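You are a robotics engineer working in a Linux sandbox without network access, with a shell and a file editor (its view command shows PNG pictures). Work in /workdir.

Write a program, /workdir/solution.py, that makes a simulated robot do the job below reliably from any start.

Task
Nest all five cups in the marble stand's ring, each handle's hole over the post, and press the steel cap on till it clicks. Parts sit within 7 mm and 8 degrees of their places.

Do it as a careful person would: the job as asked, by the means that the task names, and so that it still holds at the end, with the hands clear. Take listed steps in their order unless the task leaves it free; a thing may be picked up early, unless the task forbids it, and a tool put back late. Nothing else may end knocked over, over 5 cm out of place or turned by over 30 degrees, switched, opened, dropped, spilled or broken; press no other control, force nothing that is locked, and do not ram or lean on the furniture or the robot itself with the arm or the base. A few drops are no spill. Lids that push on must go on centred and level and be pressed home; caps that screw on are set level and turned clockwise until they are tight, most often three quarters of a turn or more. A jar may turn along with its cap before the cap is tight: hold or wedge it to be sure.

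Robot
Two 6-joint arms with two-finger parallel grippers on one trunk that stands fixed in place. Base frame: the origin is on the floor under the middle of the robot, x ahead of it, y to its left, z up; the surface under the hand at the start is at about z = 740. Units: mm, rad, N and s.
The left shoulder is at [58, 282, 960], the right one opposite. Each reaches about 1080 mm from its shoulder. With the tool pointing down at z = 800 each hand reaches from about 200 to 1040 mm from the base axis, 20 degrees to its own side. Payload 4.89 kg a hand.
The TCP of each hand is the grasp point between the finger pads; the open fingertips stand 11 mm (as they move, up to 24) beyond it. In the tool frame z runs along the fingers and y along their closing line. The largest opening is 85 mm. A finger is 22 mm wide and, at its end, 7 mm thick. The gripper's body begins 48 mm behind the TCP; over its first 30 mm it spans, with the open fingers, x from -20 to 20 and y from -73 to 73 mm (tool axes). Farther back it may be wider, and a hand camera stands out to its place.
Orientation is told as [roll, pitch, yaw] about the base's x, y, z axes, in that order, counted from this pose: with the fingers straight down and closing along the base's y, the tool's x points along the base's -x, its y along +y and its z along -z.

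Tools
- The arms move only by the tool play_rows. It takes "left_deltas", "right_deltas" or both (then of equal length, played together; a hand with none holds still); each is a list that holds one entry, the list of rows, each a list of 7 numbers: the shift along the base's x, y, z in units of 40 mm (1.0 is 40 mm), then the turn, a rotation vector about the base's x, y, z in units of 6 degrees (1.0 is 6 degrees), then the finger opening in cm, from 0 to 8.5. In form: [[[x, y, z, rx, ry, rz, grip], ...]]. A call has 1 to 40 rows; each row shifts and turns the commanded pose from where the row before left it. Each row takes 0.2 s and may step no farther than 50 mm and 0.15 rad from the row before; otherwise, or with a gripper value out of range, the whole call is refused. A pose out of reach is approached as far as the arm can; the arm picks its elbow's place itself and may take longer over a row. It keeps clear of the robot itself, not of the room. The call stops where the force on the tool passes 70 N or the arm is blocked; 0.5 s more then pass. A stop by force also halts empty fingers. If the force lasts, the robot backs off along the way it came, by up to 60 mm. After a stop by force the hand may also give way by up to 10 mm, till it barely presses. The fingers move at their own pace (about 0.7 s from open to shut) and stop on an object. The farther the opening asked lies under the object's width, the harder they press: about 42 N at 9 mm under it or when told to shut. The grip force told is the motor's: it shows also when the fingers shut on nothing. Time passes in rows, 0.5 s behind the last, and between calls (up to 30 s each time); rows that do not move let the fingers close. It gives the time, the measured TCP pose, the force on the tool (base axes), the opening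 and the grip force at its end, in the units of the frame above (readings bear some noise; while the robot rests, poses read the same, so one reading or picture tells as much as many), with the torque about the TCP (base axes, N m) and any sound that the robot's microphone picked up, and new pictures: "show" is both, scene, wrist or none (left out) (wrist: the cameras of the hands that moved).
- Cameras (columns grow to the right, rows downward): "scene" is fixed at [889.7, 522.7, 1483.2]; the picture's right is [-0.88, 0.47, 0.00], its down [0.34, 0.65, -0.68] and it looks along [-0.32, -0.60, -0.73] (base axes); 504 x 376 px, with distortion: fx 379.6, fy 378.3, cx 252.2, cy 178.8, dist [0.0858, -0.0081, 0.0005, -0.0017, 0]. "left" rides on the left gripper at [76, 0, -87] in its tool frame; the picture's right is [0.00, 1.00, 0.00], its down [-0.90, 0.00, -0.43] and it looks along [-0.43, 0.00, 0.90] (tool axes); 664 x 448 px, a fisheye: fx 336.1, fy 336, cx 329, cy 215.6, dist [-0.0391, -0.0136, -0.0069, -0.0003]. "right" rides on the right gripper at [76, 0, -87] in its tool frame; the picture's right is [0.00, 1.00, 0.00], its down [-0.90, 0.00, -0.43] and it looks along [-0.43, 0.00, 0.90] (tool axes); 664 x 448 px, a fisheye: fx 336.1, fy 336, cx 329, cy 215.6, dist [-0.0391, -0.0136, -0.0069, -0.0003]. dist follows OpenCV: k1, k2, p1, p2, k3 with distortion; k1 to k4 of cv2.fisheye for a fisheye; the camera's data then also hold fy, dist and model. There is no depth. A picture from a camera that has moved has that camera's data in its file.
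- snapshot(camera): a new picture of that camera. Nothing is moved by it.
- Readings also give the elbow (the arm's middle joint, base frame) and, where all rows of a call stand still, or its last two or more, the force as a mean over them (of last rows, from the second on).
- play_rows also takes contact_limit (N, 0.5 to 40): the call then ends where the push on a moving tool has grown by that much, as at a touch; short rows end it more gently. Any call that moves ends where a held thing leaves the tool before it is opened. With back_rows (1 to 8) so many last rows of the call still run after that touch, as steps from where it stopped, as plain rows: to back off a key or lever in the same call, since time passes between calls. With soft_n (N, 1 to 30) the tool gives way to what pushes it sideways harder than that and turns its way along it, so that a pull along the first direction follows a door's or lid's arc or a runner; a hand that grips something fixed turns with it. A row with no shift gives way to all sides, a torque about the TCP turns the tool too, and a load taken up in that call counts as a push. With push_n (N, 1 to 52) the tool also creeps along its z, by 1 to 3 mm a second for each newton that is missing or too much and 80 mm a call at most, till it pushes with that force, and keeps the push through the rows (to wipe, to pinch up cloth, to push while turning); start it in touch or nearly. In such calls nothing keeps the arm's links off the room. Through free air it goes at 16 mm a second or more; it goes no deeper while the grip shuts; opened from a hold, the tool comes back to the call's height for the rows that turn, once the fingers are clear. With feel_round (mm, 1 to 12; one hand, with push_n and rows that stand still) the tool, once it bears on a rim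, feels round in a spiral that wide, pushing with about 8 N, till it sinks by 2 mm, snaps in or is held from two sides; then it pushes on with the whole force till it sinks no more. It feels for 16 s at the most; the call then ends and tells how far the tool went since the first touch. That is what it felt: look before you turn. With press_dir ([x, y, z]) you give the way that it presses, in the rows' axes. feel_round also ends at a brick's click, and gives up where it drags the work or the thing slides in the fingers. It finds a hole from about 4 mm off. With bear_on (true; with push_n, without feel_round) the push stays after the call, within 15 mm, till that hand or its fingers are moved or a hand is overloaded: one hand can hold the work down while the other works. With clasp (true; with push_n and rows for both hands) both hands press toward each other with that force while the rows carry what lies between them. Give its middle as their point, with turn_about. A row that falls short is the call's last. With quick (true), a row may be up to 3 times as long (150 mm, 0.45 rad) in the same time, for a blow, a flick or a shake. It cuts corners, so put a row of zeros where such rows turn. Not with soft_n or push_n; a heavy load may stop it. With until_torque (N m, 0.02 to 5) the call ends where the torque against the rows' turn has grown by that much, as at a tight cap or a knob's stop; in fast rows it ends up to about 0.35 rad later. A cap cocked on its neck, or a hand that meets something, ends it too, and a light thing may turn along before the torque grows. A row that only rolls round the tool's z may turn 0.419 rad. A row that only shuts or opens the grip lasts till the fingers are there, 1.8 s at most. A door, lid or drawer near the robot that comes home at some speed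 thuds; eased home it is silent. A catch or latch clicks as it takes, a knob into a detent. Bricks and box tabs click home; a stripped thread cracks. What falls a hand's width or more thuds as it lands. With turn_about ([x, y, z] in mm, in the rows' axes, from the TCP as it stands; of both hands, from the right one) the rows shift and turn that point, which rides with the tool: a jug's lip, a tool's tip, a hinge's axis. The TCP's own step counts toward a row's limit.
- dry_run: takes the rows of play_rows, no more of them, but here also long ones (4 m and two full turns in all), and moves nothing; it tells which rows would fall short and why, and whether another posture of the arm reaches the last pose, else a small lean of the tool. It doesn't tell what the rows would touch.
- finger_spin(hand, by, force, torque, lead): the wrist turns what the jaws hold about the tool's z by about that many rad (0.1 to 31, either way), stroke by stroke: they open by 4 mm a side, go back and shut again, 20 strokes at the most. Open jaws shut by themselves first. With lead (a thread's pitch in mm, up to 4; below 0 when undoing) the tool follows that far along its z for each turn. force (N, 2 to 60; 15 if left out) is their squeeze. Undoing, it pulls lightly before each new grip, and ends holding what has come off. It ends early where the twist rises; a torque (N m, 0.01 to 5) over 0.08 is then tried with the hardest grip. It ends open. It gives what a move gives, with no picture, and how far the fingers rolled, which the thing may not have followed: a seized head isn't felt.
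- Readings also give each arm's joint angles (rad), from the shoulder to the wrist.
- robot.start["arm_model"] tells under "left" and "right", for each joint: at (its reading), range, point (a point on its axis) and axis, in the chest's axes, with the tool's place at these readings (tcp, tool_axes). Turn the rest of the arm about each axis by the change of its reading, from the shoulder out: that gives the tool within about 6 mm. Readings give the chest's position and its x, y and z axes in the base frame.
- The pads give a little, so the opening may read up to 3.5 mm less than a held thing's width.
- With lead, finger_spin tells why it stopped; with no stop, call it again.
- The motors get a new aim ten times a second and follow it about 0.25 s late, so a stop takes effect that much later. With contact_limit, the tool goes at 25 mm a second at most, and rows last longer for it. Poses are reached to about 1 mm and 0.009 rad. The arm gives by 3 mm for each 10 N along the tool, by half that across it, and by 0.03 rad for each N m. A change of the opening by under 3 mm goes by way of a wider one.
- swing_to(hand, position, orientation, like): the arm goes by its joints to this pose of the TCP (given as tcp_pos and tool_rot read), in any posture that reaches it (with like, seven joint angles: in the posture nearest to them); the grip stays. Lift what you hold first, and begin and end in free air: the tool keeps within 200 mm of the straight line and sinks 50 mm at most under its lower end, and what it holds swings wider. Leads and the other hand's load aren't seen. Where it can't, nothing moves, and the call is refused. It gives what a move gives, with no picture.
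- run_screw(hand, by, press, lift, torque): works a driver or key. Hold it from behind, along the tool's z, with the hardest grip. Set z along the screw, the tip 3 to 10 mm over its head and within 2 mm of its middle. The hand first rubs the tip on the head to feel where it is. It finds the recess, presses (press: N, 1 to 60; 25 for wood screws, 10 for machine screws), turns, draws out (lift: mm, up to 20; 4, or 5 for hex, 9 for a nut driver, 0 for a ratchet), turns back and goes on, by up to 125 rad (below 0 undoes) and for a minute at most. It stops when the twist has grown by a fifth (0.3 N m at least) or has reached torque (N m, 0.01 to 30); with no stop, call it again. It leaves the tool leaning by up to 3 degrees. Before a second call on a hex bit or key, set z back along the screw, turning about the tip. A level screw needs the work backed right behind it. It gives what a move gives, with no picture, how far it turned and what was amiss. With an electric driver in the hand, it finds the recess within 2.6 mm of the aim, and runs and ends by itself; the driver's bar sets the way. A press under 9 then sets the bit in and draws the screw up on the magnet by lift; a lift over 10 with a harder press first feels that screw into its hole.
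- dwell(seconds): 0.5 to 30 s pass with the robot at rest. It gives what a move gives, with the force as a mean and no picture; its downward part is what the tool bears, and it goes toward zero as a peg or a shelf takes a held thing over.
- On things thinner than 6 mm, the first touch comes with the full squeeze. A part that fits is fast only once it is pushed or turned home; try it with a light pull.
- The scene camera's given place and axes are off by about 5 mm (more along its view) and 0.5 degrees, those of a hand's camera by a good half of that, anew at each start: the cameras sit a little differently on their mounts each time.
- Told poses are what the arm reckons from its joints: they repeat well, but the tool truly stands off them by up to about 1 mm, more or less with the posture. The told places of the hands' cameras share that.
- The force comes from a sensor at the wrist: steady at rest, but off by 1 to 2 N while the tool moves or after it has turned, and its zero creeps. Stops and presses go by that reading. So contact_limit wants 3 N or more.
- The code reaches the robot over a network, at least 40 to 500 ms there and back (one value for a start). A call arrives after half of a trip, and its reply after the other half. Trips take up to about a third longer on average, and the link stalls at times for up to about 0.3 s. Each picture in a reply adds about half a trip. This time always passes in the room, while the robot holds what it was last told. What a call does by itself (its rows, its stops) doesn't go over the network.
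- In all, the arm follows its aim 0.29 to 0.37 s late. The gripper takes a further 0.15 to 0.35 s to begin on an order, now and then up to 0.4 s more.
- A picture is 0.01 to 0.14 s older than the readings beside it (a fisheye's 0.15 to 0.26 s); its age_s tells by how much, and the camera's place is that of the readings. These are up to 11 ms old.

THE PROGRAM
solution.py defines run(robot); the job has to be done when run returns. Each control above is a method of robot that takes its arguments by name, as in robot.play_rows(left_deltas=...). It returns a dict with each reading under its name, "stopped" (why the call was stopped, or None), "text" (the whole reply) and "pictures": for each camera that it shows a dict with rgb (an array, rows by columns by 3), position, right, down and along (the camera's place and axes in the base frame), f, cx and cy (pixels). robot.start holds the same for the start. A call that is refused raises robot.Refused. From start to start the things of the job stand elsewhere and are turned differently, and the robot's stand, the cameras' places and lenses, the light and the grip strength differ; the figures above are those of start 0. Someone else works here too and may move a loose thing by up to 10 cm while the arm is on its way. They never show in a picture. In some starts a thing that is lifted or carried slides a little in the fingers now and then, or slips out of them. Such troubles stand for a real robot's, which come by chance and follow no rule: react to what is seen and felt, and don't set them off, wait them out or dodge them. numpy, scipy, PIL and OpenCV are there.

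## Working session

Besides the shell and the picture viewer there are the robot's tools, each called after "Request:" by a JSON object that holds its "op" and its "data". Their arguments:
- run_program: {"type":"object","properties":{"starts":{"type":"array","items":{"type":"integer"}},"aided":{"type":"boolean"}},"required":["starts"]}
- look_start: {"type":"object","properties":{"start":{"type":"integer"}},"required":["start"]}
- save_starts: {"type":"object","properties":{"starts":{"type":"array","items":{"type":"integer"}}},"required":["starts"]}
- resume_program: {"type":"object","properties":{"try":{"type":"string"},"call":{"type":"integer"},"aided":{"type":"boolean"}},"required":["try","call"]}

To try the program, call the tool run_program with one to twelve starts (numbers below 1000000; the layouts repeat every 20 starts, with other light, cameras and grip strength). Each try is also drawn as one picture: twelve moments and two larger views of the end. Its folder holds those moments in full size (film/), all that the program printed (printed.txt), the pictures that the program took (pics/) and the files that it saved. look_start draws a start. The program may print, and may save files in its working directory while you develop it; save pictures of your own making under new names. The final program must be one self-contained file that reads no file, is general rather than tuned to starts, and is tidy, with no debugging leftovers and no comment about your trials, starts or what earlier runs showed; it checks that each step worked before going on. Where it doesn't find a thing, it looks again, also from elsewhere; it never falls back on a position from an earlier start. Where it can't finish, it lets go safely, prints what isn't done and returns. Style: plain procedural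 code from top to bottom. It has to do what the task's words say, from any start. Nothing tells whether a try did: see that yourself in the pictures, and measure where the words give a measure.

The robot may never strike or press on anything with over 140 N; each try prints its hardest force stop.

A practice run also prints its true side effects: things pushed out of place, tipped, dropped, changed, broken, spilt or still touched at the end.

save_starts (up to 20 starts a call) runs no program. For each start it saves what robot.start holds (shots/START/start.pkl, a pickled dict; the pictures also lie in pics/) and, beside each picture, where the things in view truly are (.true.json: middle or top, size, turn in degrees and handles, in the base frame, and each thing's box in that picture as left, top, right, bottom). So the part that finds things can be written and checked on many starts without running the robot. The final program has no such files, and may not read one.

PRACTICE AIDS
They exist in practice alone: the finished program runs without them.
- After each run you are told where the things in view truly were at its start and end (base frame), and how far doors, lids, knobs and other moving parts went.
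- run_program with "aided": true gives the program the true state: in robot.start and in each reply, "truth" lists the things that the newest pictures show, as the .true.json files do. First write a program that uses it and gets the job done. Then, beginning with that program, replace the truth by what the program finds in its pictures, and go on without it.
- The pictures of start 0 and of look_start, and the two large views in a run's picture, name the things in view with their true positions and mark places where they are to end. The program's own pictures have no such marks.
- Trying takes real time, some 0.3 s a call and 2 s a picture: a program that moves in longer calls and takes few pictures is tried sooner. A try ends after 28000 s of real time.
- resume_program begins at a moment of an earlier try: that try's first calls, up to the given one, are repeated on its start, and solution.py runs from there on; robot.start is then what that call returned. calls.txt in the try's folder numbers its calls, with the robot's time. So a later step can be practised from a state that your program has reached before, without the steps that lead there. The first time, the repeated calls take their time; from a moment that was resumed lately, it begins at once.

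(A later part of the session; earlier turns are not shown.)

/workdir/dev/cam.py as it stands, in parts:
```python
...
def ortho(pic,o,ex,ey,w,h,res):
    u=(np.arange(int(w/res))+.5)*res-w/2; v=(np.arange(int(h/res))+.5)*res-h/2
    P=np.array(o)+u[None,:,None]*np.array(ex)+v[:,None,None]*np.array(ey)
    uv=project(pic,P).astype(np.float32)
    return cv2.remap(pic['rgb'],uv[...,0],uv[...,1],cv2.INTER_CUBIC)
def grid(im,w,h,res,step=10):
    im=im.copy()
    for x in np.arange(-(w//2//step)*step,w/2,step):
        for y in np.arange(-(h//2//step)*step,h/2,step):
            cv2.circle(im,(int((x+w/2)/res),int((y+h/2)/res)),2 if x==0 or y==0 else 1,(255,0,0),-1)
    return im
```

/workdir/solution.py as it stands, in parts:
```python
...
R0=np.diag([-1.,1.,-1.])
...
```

View /workdir/pics/a.png

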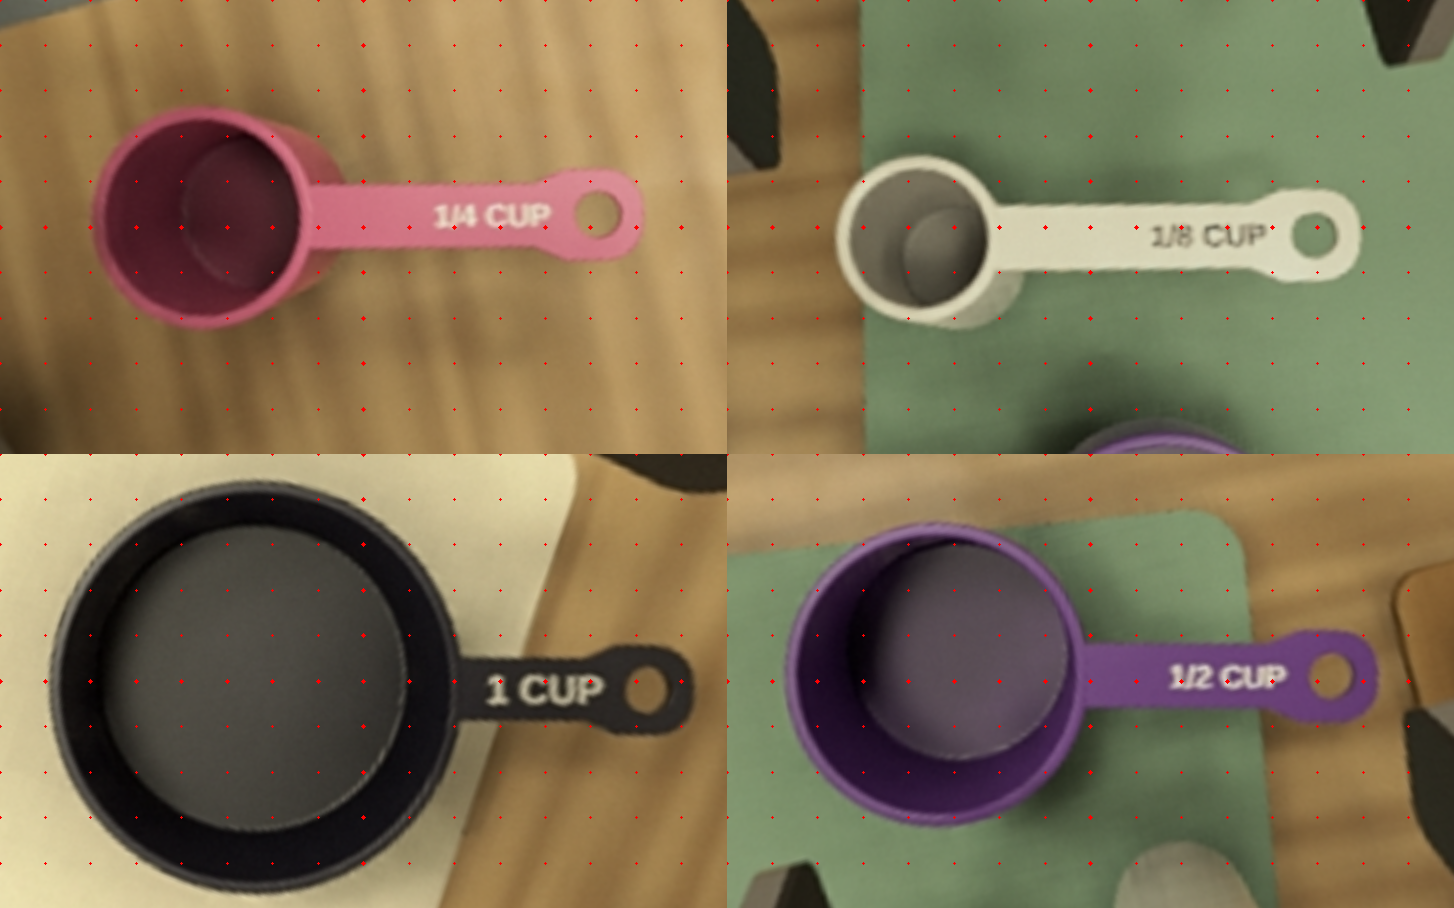

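View /workdir/pics/b.png

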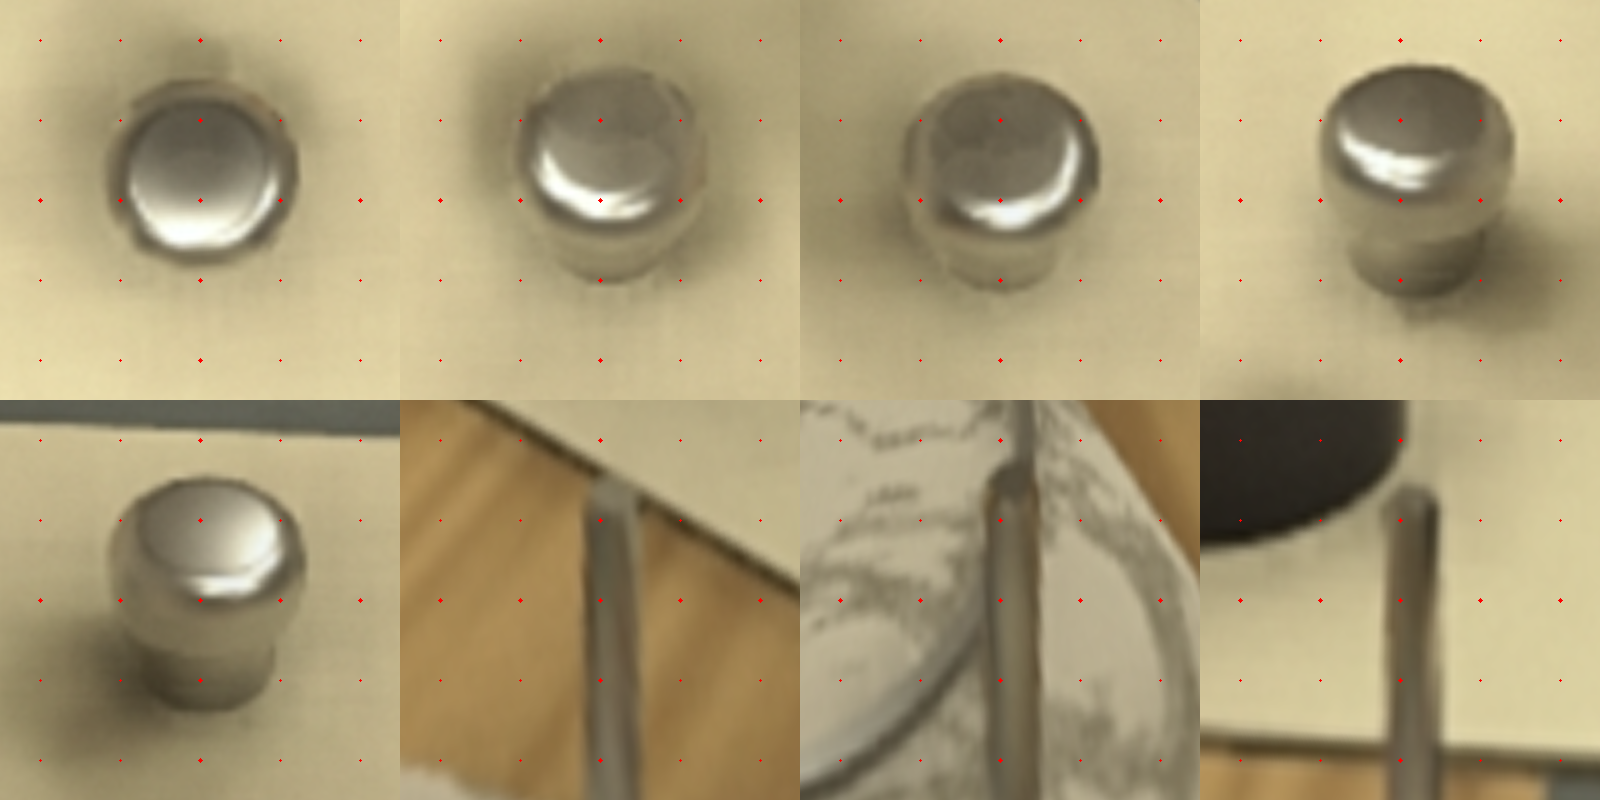

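```bash
cd /workdir; cat > dev/t2.py <<'E'
import pickle,sys;sys.path.insert(0,'dev')
from cam import *
L=pickle.load(open('runs/004_start4/log.pkl','rb'))
out=[]
for i in [0,3,4,5]:
    l=L[i]; t=[t for t in l['truth'] if t['name'].startswith('marble')][0]
    a=np.radians(t['yaw']); ex=np.array([np.cos(a),np.sin(a),0]); ey=np.array([np.sin(a),-np.cos(a),0])
    o=np.array(t['centre']); o[2]=755
    print(l['pic']['position']-o)
    out.append(grid(ortho(l['pic'],o,ex,ey,200,140,.27),200,140,.27))
cv2.imwrite('pics/a.png',np.vstack([np.hstack(out[:2]),np.hstack(out[2:])])[:,:,::-1])
E
python3 dev/t2.py
```

```text
[-29.7  -0.8 231.5]
[ -12.5 -155.3  203.1]
[ -9.7 154.8 202.8]
[ 87.1 104.7 207. ]
```

View /workdir/pics/a.png

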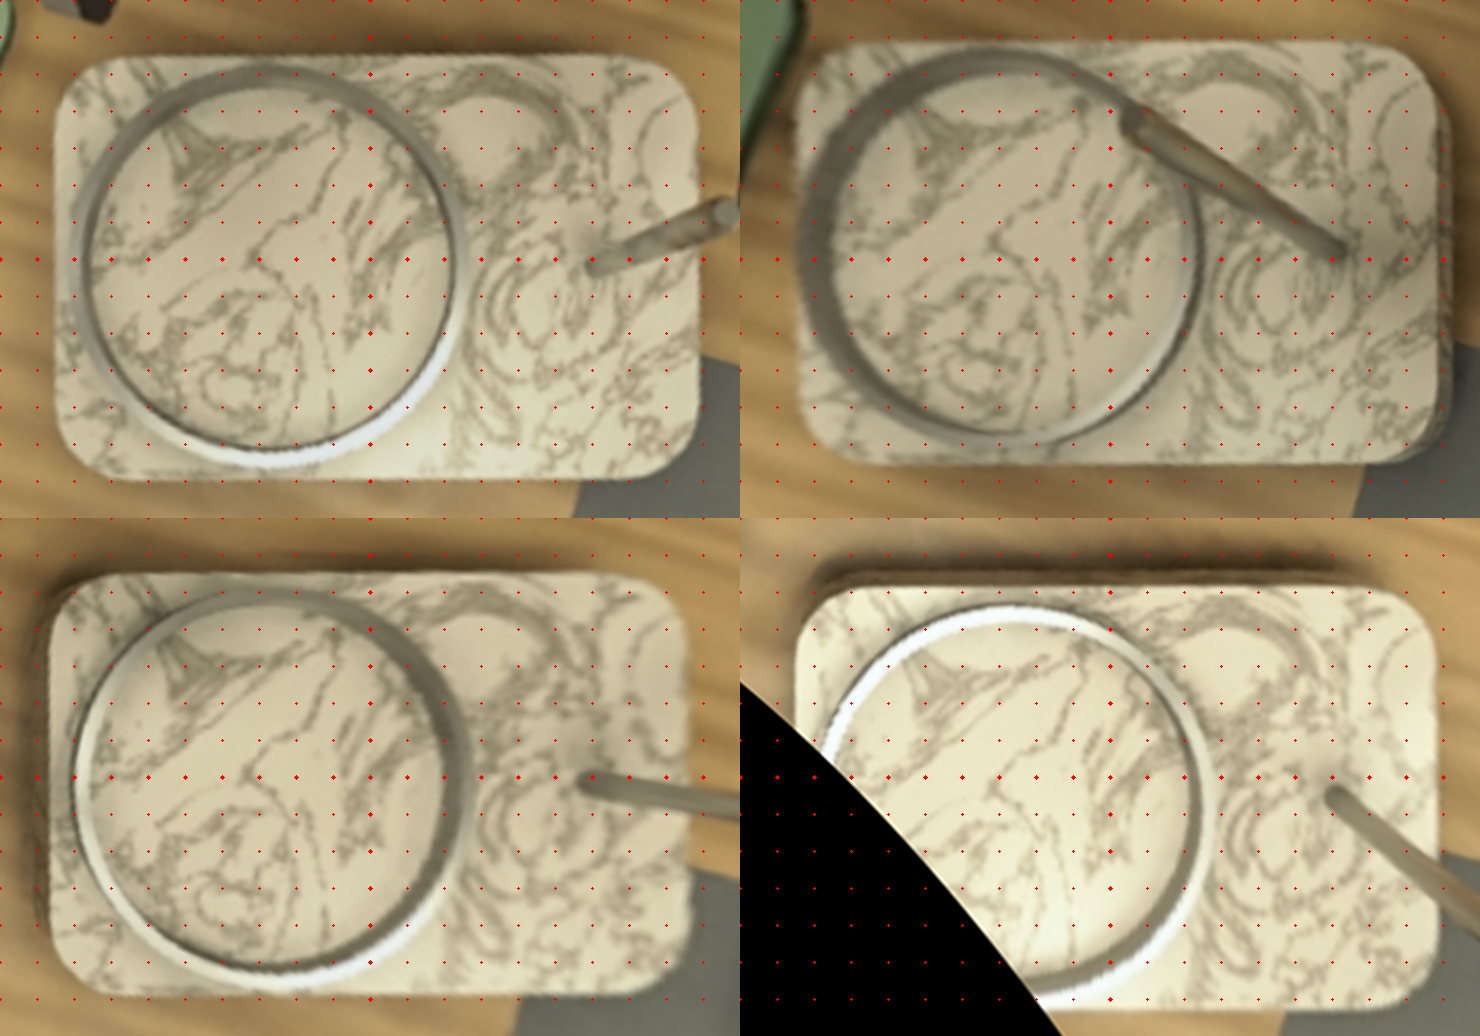

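```bash
cd /workdir; cat > dev/t3.py <<'E'
import pickle,sys;sys.path.insert(0,'dev')
from cam import *
out=[]
for s in [2,8,13,16,17,18,7,19]:
    d=pickle.load(open(f'shots/{s}/start.pkl','rb'))
    im=ortho(d['pictures']['scene'],[650,0,740],[0,-1,0],[-1,0,0],1500,900,2)
    for x in range(200,1101,100): cv2.line(im,(0,int((1100-x)/2)),(750,int((1100-x)/2)),(255,0,0) if x==1000 else (0,0,255),1)
    for y in range(-700,701,100): cv2.line(im,(int((750-y)/2),0),(int((750-y)/2),450),(255,0,0) if y==0 else (0,0,255),1)
    out.append(im)
cv2.imwrite('pics/a.png',np.vstack([np.hstack(out[i:i+2]) for i in range(0,8,2)])[:,:,::-1])
E
python3 dev/t3.py
```

```text
(no output)
```

View /workdir/pics/a.png

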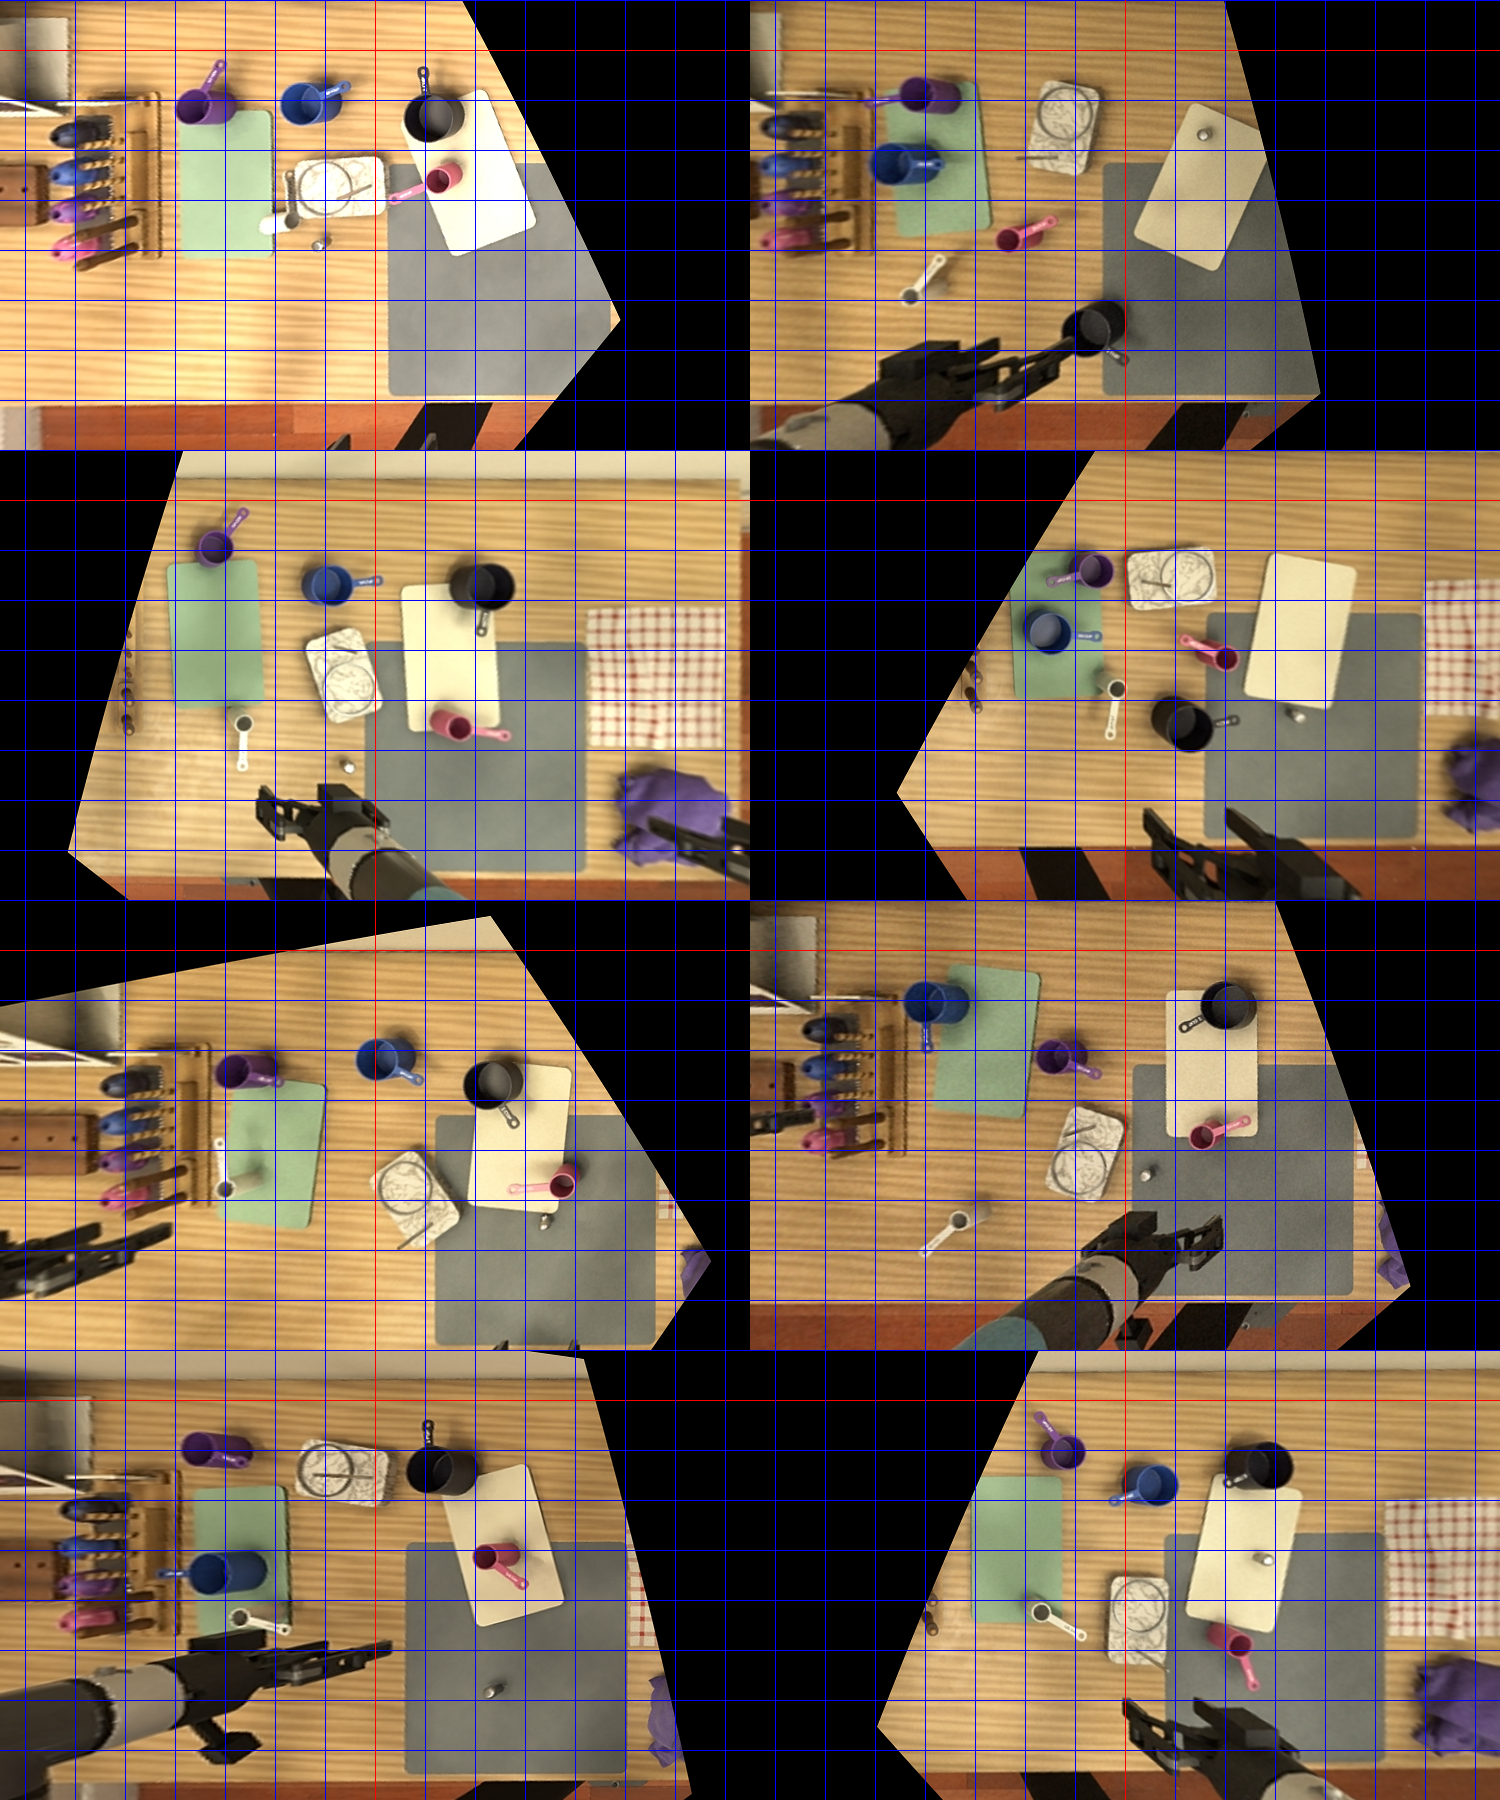

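```bash
cd /workdir; cat > dev/kin.py <<'E'
import numpy as np, cv2, pickle
from scipy.spatial.transform import Rotation as Rot
DOWN=np.diag([-1.,1.,-1.]); UP=np.array([0,0,1.])
SIDE={'left':1,'right':-1}
def turn(v): return Rot.from_rotvec(v).as_matrix()
def unit(v): return np.asarray(v,float)/np.linalg.norm(v)
def wrap(a): return (a+np.pi)%(2*np.pi)-np.pi
def arm(hand,p,R):
    """stretch of the arm (mm), wrist roll, wrist bend"""
    s=SIDE[hand]
    w=p-242*R[:,2]-np.array([60,420*s,960.])
    d=np.hypot(w[0],w[1])
    th=np.arctan2(w[1],w[0])+s*np.arcsin(min(1,134/d))
    out=np.array([np.cos(th),np.sin(th),0]); n=np.cross(UP,out)
    a=np.cross(R[:,2],n); bend=np.linalg.norm(a); a=a/bend
    q=w-100*a
    return np.hypot(q@out,q[2]), np.arctan2(R[:,1]@a*-1, -R[:,0]@a), np.arcsin(min(1,bend)), th
S={}
def init(robot):
    S['r']=robot.start; S['grip']={'left':8.5,'right':8.5}; S['log']=[]
def pose(h):
    r=S['r']; return np.array(r[h+'_tcp_pos']), Rot.from_euler('xyz',r[h+'_tool_rot']).as_matrix()@DOWN
def split(h,p,R):
    ax=np.cross(-UP,R[:,2]); n=np.linalg.norm(ax)
    lean=ax/max(n,1e-9)*np.arctan2(n,-R[2,2])
    F=turn(-lean)@R@DOWN
    _,roll,_,th=arm(h,p,R)
    return lean, th+roll+wrap(np.arctan2(F[1,0],F[0,0])-th-roll)
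def path(h,p0,R0,p1,R1,g,step=45):
    l0,y0=split(h,p0,R0); l1,y1=split(h,p1,R1)
    n=max(1,int(np.ceil(max(np.linalg.norm(p1-p0)/step,(abs(y1-y0)+np.linalg.norm(l1-l0))/0.14))))
    rows=[];Rp=R0
    for i in range(1,n+1):
        t=i/n; R=turn(l0+(l1-l0)*t)@turn(UP*(y0+(y1-y0)*t))@DOWN
        rows.append([*((p1-p0)/n/40),*(Rot.from_matrix(R@Rp.T).as_rotvec()/np.radians(6)),g]); Rp=R
    return [[float(x) for x in r] for r in rows]
def move(robot,h,p=None,R=None,g=None,step=45,rest=0,**kw):
    p0,Ra=pose(h)
    if R is None: R=Ra
    if p is None: p=p0
    if g is not None: S['grip'][h]=g
    g=S['grip'][h]
    rr=path(h,p0,Ra,np.array(p,float),R,g,step)+[[0]*6+[g]]*rest
    while rr:
        k=dict(kw)
        if len(rr)>40: k.pop('show',None)
        S['r']=robot.play_rows(**{h+'_deltas':[rr[:40]]},**k); rr=rr[40:]
        if S['r']['stopped']: print('stopped',S['r']['stopped']); break
    return S['r']
def keep(name,h):
    r=S['r']
    if h in r['pictures']: S['log'].append(dict(name=name,hand=h,pic=r['pictures'][h],pose=pose(h),truth=r.get('truth'),width=r[h+'_gripper_width']))
def dump(fn='log.pkl'):
    pickle.dump(S['log'],open(fn,'wb'))
def rep(tag,h):
    r=S['r']; print(tag,r['time'],r[h+'_tcp_pos'],r[h+'_tool_rot'],'F',r[h+'_ft_force'],'T',r[h+'_ft_torque'],'w',r[h+'_gripper_width'],r[h+'_gripper_force'],[ (k,r[k]) for k in r if 'sound' in k])
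E
cat > dev/t4.py <<'E'
import sys;sys.path.insert(0,'dev')
from kin import *
L=pickle.load(open('runs/004_start4/log.pkl','rb'))
for l in L[:10]+L[25:30]: print(np.round(arm(l['hand'],*l['pose']),3))
E
python3 dev/t4.py
cat dev/kin.py > solution.py; cat >> solution.py <<'E'
RAD=dict(black=45.5,blue=40,purple=33,pink=24.5,white=18)
def run(robot):
    init(robot)
    T={t['name'].split()[0]:t for t in robot.start['truth']}
    park={'left':[450,450,1050],'right':[450,-450,1050]}
    for h in park: move(robot,h,park[h])
    st=T['marble']; sy=np.radians(st['yaw']); sx=np.array([np.cos(sy),np.sin(sy),0])
    ring=np.array(st['centre'])-26*sx; ring[2]=760
    def tool(ex,flip,pitch):
        R=turn(UP*(np.arctan2(ex[1],ex[0])+(np.pi if flip else 0)))@DOWN
        return turn(np.cross(UP,ex)*pitch)@R
    last=None
    for k,nm in enumerate(RAD):
        t=T[nm]; a=np.radians(t['yaw']); ex=np.array([np.cos(a),np.sin(a),0])
        o=np.array(t['centre'])-ex*(96-RAD[nm])/2; o[2]=t['foot_top_z'][1]
        G=o+ex*59.5-UP*1.5; G2=ring+sx*59.5+UP*(46+3*k-1.5)
        best=None
        for h in park:
          for flip in (0,1):
            for pitch in np.arange(-.4,.41,.1):
                R1=tool(ex,flip,pitch);R2=tool(sx,flip,pitch)
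                a1=arm(h,G-17*R1[:,2]+UP*70,R1);a2=arm(h,G2-17*R2[:,2]+UP*70,R2)
                if max(a1[0],a2[0])>805 or max(abs(a1[1]),abs(a2[1]))>2.9: continue
                c=abs(pitch)+0.02*max(abs(a1[1]),abs(a2[1]))+0.1*(flip!=k%2)+1e-4*a1[0]
                if best is None or c<best[0]: best=(c,h,flip,pitch,R1,R2)
        _,h,flip,pitch,R1,R2=best; print(nm,h,flip,pitch)
        if last and last!=h: move(robot,last,park[last],DOWN)
        last=h
        p=G-17*R1[:,2]
        move(robot,h,p+UP*90,R1,g=3.6,rest=2,show='wrist'); keep(nm+'_hover',h)
        move(robot,h,p,R1,rest=2,show='wrist'); keep(nm+'_down',h); rep('down',h)
        move(robot,h,g=0,rest=4); rep('shut',h)
        move(robot,h,p+UP*100,rest=2,show='wrist'); keep(nm+'_up',h); rep('up',h)
        p=G2-17*R2[:,2]
        move(robot,h,p+UP*80,R2,rest=2,show='wrist'); keep(nm+'_over',h); rep('over',h)
        move(robot,h,p+UP*(34-3*k),R2,rest=2,show='wrist',contact_limit=4); keep(nm+'_near',h); rep('near',h)
        move(robot,h,p-UP*3,R2,step=4,rest=2,contact_limit=4,show='wrist'); keep(nm+'_in',h); rep('in',h)
        move(robot,h,g=3.0,rest=4); rep('open',h)
        move(robot,h,pose(h)[0]+UP*80,rest=2,show='wrist'); keep(nm+'_after',h)
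        print([t for t in S['r']['truth'] if 'cup' in t['name'] and t['name'].startswith(nm)])
    h='right'
    if last!=h: move(robot,last,park[last],DOWN)
    c=np.array(T['steel']['centre'])+UP*(12+8)
    move(robot,h,c+UP*70,DOWN,g=4.5,rest=2,show='wrist'); keep('cap_hover',h)
    move(robot,h,c,DOWN,rest=2,show='wrist'); keep('cap_down',h); rep('down',h)
    move(robot,h,g=0,rest=4); rep('shut',h)
    move(robot,h,c+UP*130,rest=2,show='wrist'); keep('cap_up',h); rep('up',h)
    p=ring+sx*86; p[2]=835+24+8
    move(robot,h,p+UP*20,rest=2,show='wrist'); keep('cap_over',h); rep('over',h)
    move(robot,h,p-UP*25,step=3,contact_limit=4,show='wrist'); keep('cap_touch',h); rep('touch',h); print(S['r']['text'])
    for f in (8,15,25,35,45):
        S['r']=robot.play_rows(right_deltas=[[[0]*7]*8],push_n=f); rep('push',h); print(S['r']['text'].split('\n')[0:1],S['r']['text'].split('chest axes')[1][50:])
        if 'click' in S['r']['text']: print(S['r']['text']); break
    move(robot,h,g=4.5,rest=4); rep('open',h)
    move(robot,h,pose(h)[0]+UP*70,rest=2,show='wrist'); keep('cap_after',h)
    print(S['r']['truth'][:7])
    dump()
E
```

```text
[ 7.72618e+02  3.42000e-01  1.46900e+00 -3.59000e-01]
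[ 6.86519e+02  1.21400e+00  1.56900e+00 -4.15000e-01]
[ 6.76823e+02 -4.01000e-01  1.56900e+00 -3.90000e-01]
[ 7.61557e+02  2.06100e+00  1.30800e+00 -5.45000e-01]
[ 6.20775e+02 -1.25300e+00  1.28600e+00 -2.36000e-01]
[ 8.16393e+02 -1.18000e-01  1.50700e+00 -2.35000e-01]
[ 7.88676e+02  1.05100e+00  1.57000e+00 -2.53000e-01]
[ 7.81572e+02 -5.66000e-01  1.57000e+00 -2.30000e-01]
[ 8.16632e+02  1.46200e+00  1.30400e+00 -3.62000e-01]
[ 7.4118e+02 -1.3970e+00  1.2780e+00 -9.3000e-02]
[ 7.86606e+02 -7.30000e-02  1.54800e+00  7.40000e-02]
[6.84226e+02 7.28000e-01 1.56700e+00 7.30000e-02]
[ 6.88936e+02 -8.92000e-01  1.56900e+00  9.20000e-02]
[ 6.62273e+02  1.55800e+00  1.26700e+00 -6.00000e-02]
[ 7.16236e+02 -1.72100e+00  1.27600e+00  2.20000e-01]
```

Request:
{"op": "run_program", "data": {"starts": [4], "aided": true}}

```text
start 4: the program ran to its end; ended at 175 s after 64 calls; force stops 0; side effects: cone post0 tipped; cone post0 was pushed out of place; picture: runs/005_start4/film.png
truly, at the start (base frame, mm): marble cup stand middle [717.0, -2.0, 788.0], turned -74.0 degrees; black nesting cup middle [824.0, -222.0, 768.0], turned 19.0 degrees; blue nesting cup middle [883.0, 81.0, 763.0], turned 1.0 degrees; purple nesting cup middle [534.0, 280.0, 768.0], turned 76.0 degrees; pink nesting cup middle [529.0, 3.0, 763.0], turned 164.0 degrees; white nesting cup middle [604.0, 252.0, 768.0], turned -99.0 degrees; steel end cap middle [667.0, -276.0, 757.0], turned 163.0 degrees; green drying mat middle [637.0, 223.0, 742.0], turned -98.0 degrees; stand pillar middle [618.0, 402.0, 789.0], turned -90.0 degrees; wafer roll middle [666.0, 402.0, 783.0], turned -90.0 degrees; stand pillar middle [566.0, 402.0, 789.0], turned -90.0 degrees; wafer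 roll middle [702.0, 402.0, 783.0], turned -90.0 degrees; wafer roll middle [738.0, 402.0, 783.0], turned -90.0 degrees; wafer roll middle [774.0, 402.0, 783.0], turned -90.0 degrees; cream drying mat middle [725.0, -231.0, 742.0], turned -89.0 degrees; topping board middle [701.0, 450.0, 755.0], turned -90.0 degrees
truly, at the end (base frame, mm): marble cup stand middle [717.0, -2.0, 788.0], turned -74.0 degrees; black nesting cup middle [809.0, -184.0, 768.0], turned 6.0 degrees; blue nesting cup middle [718.0, -3.0, 781.0], turned -74.0 degrees; purple nesting cup middle [545.0, 344.0, 768.0], turned 82.0 degrees; pink nesting cup middle [719.0, -10.0, 785.0], turned -74.0 degrees; white nesting cup middle [720.0, -11.0, 789.0], turned -73.0 degrees; steel end cap middle [734.0, -58.0, 836.0], turned 165.0 degrees; cream drying mat middle [725.0, -231.0, 742.0], turned -89.0 degrees; stand pillar middle [618.0, 402.0, 789.0], turned -90.0 degrees; green drying mat middle [637.0, 223.0, 742.0], turned -98.0 degrees; wafer roll middle [666.0, 402.0, 783.0], turned -90.0 degrees; wafer roll middle [702.0, 402.0, 783.0], turned -90.0 degrees; topping board middle [701.0, 450.0, 755.0], turned -90.0 degrees; wafer roll middle [738.0, 402.0, 783.0], turned -90.0 degrees; wafer roll middle [774.0, 402.0, 783.0], turned -90.0 degrees
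t_tcp_pos: [734.1, -60.2, 867.8]
right_tool_rot: [0.002, -0.004, -0.004]
right_ft_force: [-0.3, 0.1, 1.1]
right_ft_torque: [-0.03, 0.02, 0.02]
right_gripper_width: 23.1
right_gripper_force: 20.9
right_joint angles: [0.314, 0.761, 0.0, 1.227, 1.991, 1.571, 0.318]
right_elbow: [336.1, -323.0, 1268.0]
right joints allow a turn about the tool's z of: [2.618, -3.316]
chest position: [0.0, -0.1, 960.0]
chest axes: [[1.0, 0.0, 0.0], [0.0, 1.0, 0.0], [0.0, 0.0, 1.0]]
stopped in row 9 (right hand): the force on the tool changed by as much as was asked; the commanded pose now lies on the row's line, as far along as the tool got
push 160.3 [734.1, -60.1, 867.7] [0.002, -0.004, -0.004] F [-1.0, -0.3, 6.5] T [-0.07, 0.1, 0.02] w 23.1 20.8 []
['time: 160.3'] 0.0, 1.0]]
push 162.6 [734.7, -59.9, 867.0] [0.002, -0.009, -0.003] F [-0.5, -1.0, 15.2] T [-0.15, 0.1, 0.02] w 23.1 20.9 []
['time: 162.6'] 0.0, 1.0]]
push 165.0 [734.1, -58.2, 849.5] [0.007, -0.009, -0.002] F [-3.1, 4.5, 16.1] T [-0.08, -0.04, 0.03] w 22.8 20.9 []
['time: 165.0'] 04, 0.0001, 1.0]]
push 167.4 [734.8, -57.8, 833.9] [0.016, -0.012, -0.003] F [-6.7, 4.6, 32.1] T [0.07, 0.07, 0.01] w 22.8 21.2 []
['time: 167.4'] 09, 0.0001, 1.0]]
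heard: snap
push 169.8 [734.9, -57.5, 833.4] [0.025, -0.014, -0.004] F [-7.0, 3.1, 43.3] T [0.36, 0.27, 0.0] w 22.8 20.8 []
['time: 169.8'] 12, 0.0001, 1.0]]
open 173.3 [735.4, -57.9, 834.6] [0.024, -0.012, -0.003] F [-0.3, 1.0, 0.1] T [-0.16, -0.01, 0.0] w 44.8 0.1 []
[{'name': 'marble cup stand', 'centre': [717.0, -2.0, 788.0], 'size': [170.0, 112.0, 95.0], 'yaw': -74.0, 'tilt': 0, 'foot_top_z': [740.0, 835.0]}, {'name': 'black nesting cup', 'centre': [809.0, -184.0, 768.0], 'size': [142.0, 91.0, 46.0], 'yaw': 6.0, 'tilt': 0, 'foot_top_z': [745.0, 791.0]}, {'name': 'blue nesting cup', 'centre': [718.0, -3.0, 781.0], 'size': [136.0, 80.0, 46.0], 'yaw': -74.0, 'tilt': 0, 'foot_top_z': [758.0, 804.0]}, {'name': 'purple nesting cup', 'centre': [545.0, 344.0, 768.0], 'size': [129.0, 66.0, 46.0], 'yaw': 82.0, 'tilt': 0, 'foot_top_z': [745.0, 791.0]}, {'name': 'pink nesting cup', 'centre': [719.0, -10.0, 785.0], 'size': [120.0, 49.0, 46.0], 'yaw': -74.0, 'tilt': 0, 'foot_top_z': [762.0, 808.0]}, {'name': 'white nesting cup', 'centre': [720.0, -11.0, 789.0], 'size': [114.0, 36.0, 46.0], 'yaw': -73.0, 'tilt': 0, 'foot_top_z': [765.0, 812.0]}, {'name': 'steel end cap', 'centre': [734.0, -58.0, 836.0], 'size': [24.0, 24.0, 24.0], 'yaw': 165.0, 'tilt': 0, 'foot_top_z': [824.0, 848.0]}]
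```

```bash
cd /workdir; head -75 runs/005_start4/printed.txt | cut -c1-220; head -30 runs/005_start4/calls.txt | cut -c1-200
```

```text
black right 0 -1.1102230246251565e-16
down 9.5 [856.5, -210.2, 806.6] [0.002, 0.004, 0.333] F [0.4, 0.1, 0.6] T [-0.02, 0.08, -0.01] w 36.0 0.0 []
shut 12.0 [856.5, -210.2, 806.7] [0.0, 0.004, 0.335] F [0.5, -0.2, 0.5] T [-0.07, 0.06, 0.01] w 14.0 20.6 []
up 13.7 [856.9, -211.1, 906.7] [0.002, 0.002, 0.333] F [0.9, -0.1, -0.4] T [0.02, 0.11, -0.02] w 14.0 21.0 []
stopped stopped in row 8 (right hand): the held thing left the tool; the commanded pose is now the measured one
over 16.1 [788.8, -121.1, 903.1] [-0.006, 0.004, -0.504] F [0.0, -1.4, -1.0] T [0.21, 0.03, 0.01] w 0.0 16.1 []
near 22.0 [726.5, -33.7, 857.2] [-0.007, -0.005, -1.284] F [-0.9, -1.4, -0.9] T [0.26, -0.11, -0.01] w 0.0 16.4 []
in 25.3 [726.3, -35.2, 818.0] [0.004, 0.007, -1.293] F [0.6, 0.0, -0.2] T [-0.03, 0.08, 0.0] w 0.0 16.4 []
open 27.7 [726.3, -35.1, 818.1] [0.004, 0.007, -1.293] F [0.3, -0.2, 0.0] T [-0.01, 0.04, 0.02] w 30.1 0.1 []
[{'name': 'black nesting cup', 'centre': [809.0, -184.0, 768.0], 'size': [142.0, 91.0, 46.0], 'yaw': 6.0, 'tilt': 0, 'foot_top_z': [745.0, 791.0]}]
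blue left 1 -0.10000000000000009
down 40.2 [912.4, 82.0, 801.7] [-0.002, 0.103, -3.129] F [0.0, -7.9, 6.4] T [1.0, -0.05, 0.13] w 36.0 0.0 []
shut 42.7 [912.5, 82.1, 801.9] [0.007, 0.101, -3.129] F [0.7, -8.0, 6.6] T [1.04, 0.04, 0.12] w 14.0 21.0 []
up 44.4 [912.8, 81.2, 901.1] [0.007, 0.103, -3.129] F [0.0, -8.2, 5.7] T [1.07, -0.07, 0.12] w 14.0 20.9 []
over 53.1 [724.5, -33.7, 905.1] [-0.002, 0.098, 1.849] F [0.8, 6.7, -5.8] T [-0.95, 0.19, -0.05] w 14.0 21.2 []
near 56.3 [724.9, -32.7, 855.2] [-0.002, 0.098, 1.847] F [-0.8, -0.1, 0.0] T [-0.01, -0.11, 0.03] w 14.0 20.8 []
stopped stopped in row 10 (left hand): the force on the tool changed by as much as was asked; the commanded pose now lies on the row's line, as far along as the tool got
in 59.0 [726.0, -32.1, 825.9] [-0.002, 0.098, 1.855] F [0.3, 0.7, -0.9] T [-0.1, 0.07, -0.02] w 14.0 20.6 []
open 61.3 [726.1, -32.1, 826.1] [-0.002, 0.098, 1.855] F [0.6, 0.0, -0.4] T [-0.02, 0.08, -0.02] w 30.1 0.1 []
[{'name': 'blue nesting cup', 'centre': [718.0, -5.0, 783.0], 'size': [136.0, 80.0, 46.0], 'yaw': -74.0, 'tilt': 2, 'foot_top_z': [758.0, 808.0]}]
purple left 0 -1.1102230246251565e-16
down 67.8 [540.9, 307.1, 806.7] [0.002, 0.0, 1.325] F [0.4, -1.6, 1.3] T [0.21, 0.02, -0.01] w 36.0 0.0 []
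shut 70.2 [540.9, 307.1, 806.8] [0.002, 0.0, 1.325] F [0.6, -1.6, 1.1] T [0.22, 0.07, 0.0] w 14.0 20.5 []
stopped stopped in row 5 (left hand): the held thing left the tool; the commanded pose is now the measured one
up 72.4 [540.8, 307.2, 906.0] [0.002, 0.0, 1.325] F [0.9, -2.1, 0.2] T [0.29, 0.1, -0.01] w 0.0 17.3 []
over 77.4 [727.4, -34.7, 907.9] [0.002, 0.0, -1.295] F [0.2, -11.1, 8.9] T [1.45, -0.16, 0.0] w 0.0 16.9 []
near 80.8 [726.1, -34.5, 855.3] [0.002, 0.0, -1.284] F [0.5, 0.4, 0.2] T [-0.05, 0.06, 0.0] w 0.0 17.5 []
stopped stopped in row 9 (left hand): the force on the tool changed by as much as was asked; the commanded pose now lies on the row's line, as far along as the tool got
in 83.4 [726.1, -34.4, 827.9] [0.0, 0.0, -1.293] F [0.5, -0.7, 0.8] T [0.11, 0.08, 0.01] w 0.0 11.3 []
open 85.7 [726.1, -34.4, 828.0] [0.0, 0.0, -1.293] F [0.0, -0.3, 0.1] T [0.05, -0.01, 0.0] w 30.1 0.0 []
[{'name': 'purple nesting cup', 'centre': [545.0, 344.0, 768.0], 'size': [129.0, 66.0, 46.0], 'yaw': 82.0, 'tilt': 0, 'foot_top_z': [745.0, 791.0]}]
pink right 1 -1.1102230246251565e-16
down 95.9 [506.3, 9.6, 802.0] [0.0, -0.007, -0.281] F [1.1, 1.4, 0.8] T [-0.25, 0.13, -0.01] w 36.0 0.0 []
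shut 98.3 [506.3, 9.6, 802.1] [0.0, -0.007, -0.281] F [1.5, 0.9, 1.3] T [-0.17, 0.19, 0.0] w 14.0 20.5 []
up 100.1 [505.9, 9.5, 901.3] [0.0, -0.006, -0.281] F [1.2, 0.6, -0.1] T [-0.14, 0.16, -0.03] w 14.0 20.7 []
over 104.6 [727.2, -33.2, 910.7] [0.0, -0.002, 1.848] F [3.0, 3.7, 1.8] T [-0.72, 0.36, -0.02] w 14.0 20.7 []
near 108.0 [726.0, -35.0, 855.7] [0.0, 0.0, 1.857] F [0.6, -1.0, -0.2] T [0.13, 0.09, 0.06] w 14.0 20.7 []
stopped stopped in row 9 (right hand): the force on the tool changed by as much as was asked; the commanded pose now lies on the row's line, as far along as the tool got
in 110.5 [726.1, -33.8, 831.9] [0.002, 0.0, 1.848] F [0.1, 0.4, -0.1] T [-0.05, 0.02, -0.02] w 14.0 20.8 []
open 112.8 [726.3, -34.1, 832.4] [0.002, 0.0, 1.848] F [-0.1, -0.2, -0.3] T [0.05, -0.01, -0.02] w 30.1 0.0 []
[{'name': 'pink nesting cup', 'centre': [720.0, -11.0, 785.0], 'size': [120.0, 49.0, 46.0], 'yaw': -74.0, 'tilt': 0, 'foot_top_z': [762.0, 808.0]}]
white left 0 -1.1102230246251565e-16
down 123.5 [600.7, 232.0, 806.3] [0.0, 0.0, -1.721] F [0.3, -1.6, 0.8] T [0.21, 0.02, -0.01] w 36.0 0.1 []
shut 126.0 [600.7, 232.0, 806.3] [0.0, 0.0, -1.721] F [-0.2, -1.4, 1.0] T [0.19, -0.03, 0.01] w 14.0 20.9 []
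up 127.7 [600.0, 231.8, 906.5] [0.0, 0.0, -1.721] F [-0.1, -2.0, -0.1] T [0.27, -0.04, -0.01] w 14.0 20.6 []
over 130.4 [726.4, -34.8, 913.4] [0.002, -0.004, -1.298] F [0.2, -0.5, -0.8] T [0.06, 0.04, 0.0] w 14.0 20.8 []
near 133.9 [725.9, -33.6, 856.1] [-0.003, 0.005, -1.29] F [0.1, -0.4, 0.2] T [0.06, 0.0, 0.01] w 14.0 21.2 []
stopped stopped in row 9 (left hand): the force on the tool changed by as much as was asked; the commanded pose now lies on the row's line, as far along as the tool got
in 136.5 [726.0, -34.1, 831.0] [-0.002, 0.005, -1.288] F [0.1, 1.2, 1.5] T [-0.05, 0.0, 0.02] w 14.0 20.7 []
open 139.0 [726.0, -34.0, 831.0] [-0.002, 0.005, -1.288] F [0.0, 0.5, 0.4] T [-0.08, 0.0, 0.0] w 30.1 0.0 []
[{'name': 'white nesting cup', 'centre': [720.0, -14.0, 789.0], 'size': [114.0, 36.0, 46.0], 'yaw': -74.0, 'tilt': 0, 'foot_top_z': [766.0, 812.0]}]
down 148.6 [667.0, -275.5, 777.1] [0.0, -0.004, -0.004] F [-1.9, -1.7, -1.6] T [0.34, -0.25, -0.02] w 44.8 0.0 []
shut 151.1 [666.9, -275.5, 777.1] [0.0, -0.004, -0.004] F [-1.5, -2.0, -1.7] T [0.36, -0.19, -0.03] w 23.1 20.7 []
up 152.9 [666.5, -275.6, 907.4] [0.0, -0.004, -0.004] F [-2.1, -2.0, -2.8] T [0.37, -0.27, -0.04] w 23.1 20.8 []
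over 155.3 [733.8, -59.9, 886.5] [0.002, -0.004, -0.004] F [-1.5, -2.3, -2.7] T [0.43, -0.21, -0.04] w 23.1 21.2 []
stopped stopped in row 9 (right hand): the force on the tool changed by as much as was asked; the commanded pose now lies on the row's line, as far along as the tool got
touch 157.8 [734.1, -60.2, 867.8] [0.002, -0.004, -0.004] F [-0.3, 0.1, 1.1] T [-0.03, 0.02, 0.02] w 23.1 20.9 []
time: 157.8
left_tcp_pos: [450.5, 449.3, 1050.4]
left_tool_rot: [-0.002, -0.001, 0.002]
left_ft_force: [-0.2, 5.0, -4.4]
left_ft_torque: [-0.66, 0.06, -0.01]
left_gripper_width: 30.1
left_gripper_force: 0.2
left_joint angles: [-0.424, -0.278, 0.0, 2.046, 1.766, 1.569, -0.424]
left_elbow: [-42.9, 365.8, 1369.0]
right_tcp_pos: [734.1, -60.2, 867.8]
right_tool_rot: [0.002, -0.004, -0.004]
right_ft_force: [-0.3, 0.1, 1.1]
right_ft_torque: [-0.03, 0.02, 0.02]
right_gripper_width: 23.1
right_gripper_force: 20.9
right_joint angles: [0.314, 0.761, 0.0, 1.227, 1.991, 1.571, 0.318]
right_elbow: [336.1, -323.0, 1268.0]
right joints allow a turn about the tool's z of: [2.618, -3.316]
1 2.4 s play_rows
2 4.3 s play_rows
3 7.8 s play_rows
4 9.5 s play_rows
5 12.0 s play_rows
6 13.7 s play_rows
7 16.1 s play_rows
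8 22.0 s play_rows
9 25.3 s play_rows
10 27.7 s play_rows
11 29.3 s play_rows
12 32.6 s play_rows
13 38.6 s play_rows
14 40.2 s play_rows
15 42.7 s play_rows
16 44.4 s play_rows
17 53.1 s play_rows
18 56.3 s play_rows
19 59.0 s play_rows
20 61.3 s play_rows
21 62.9 s play_rows
22 65.9 s play_rows
23 67.8 s play_rows
24 70.2 s play_rows
25 72.4 s play_rows
26 77.4 s play_rows
27 80.8 s play_rows
28 83.4 s play_rows
29 85.7 s play_rows
30 87.2 s play_rows
```

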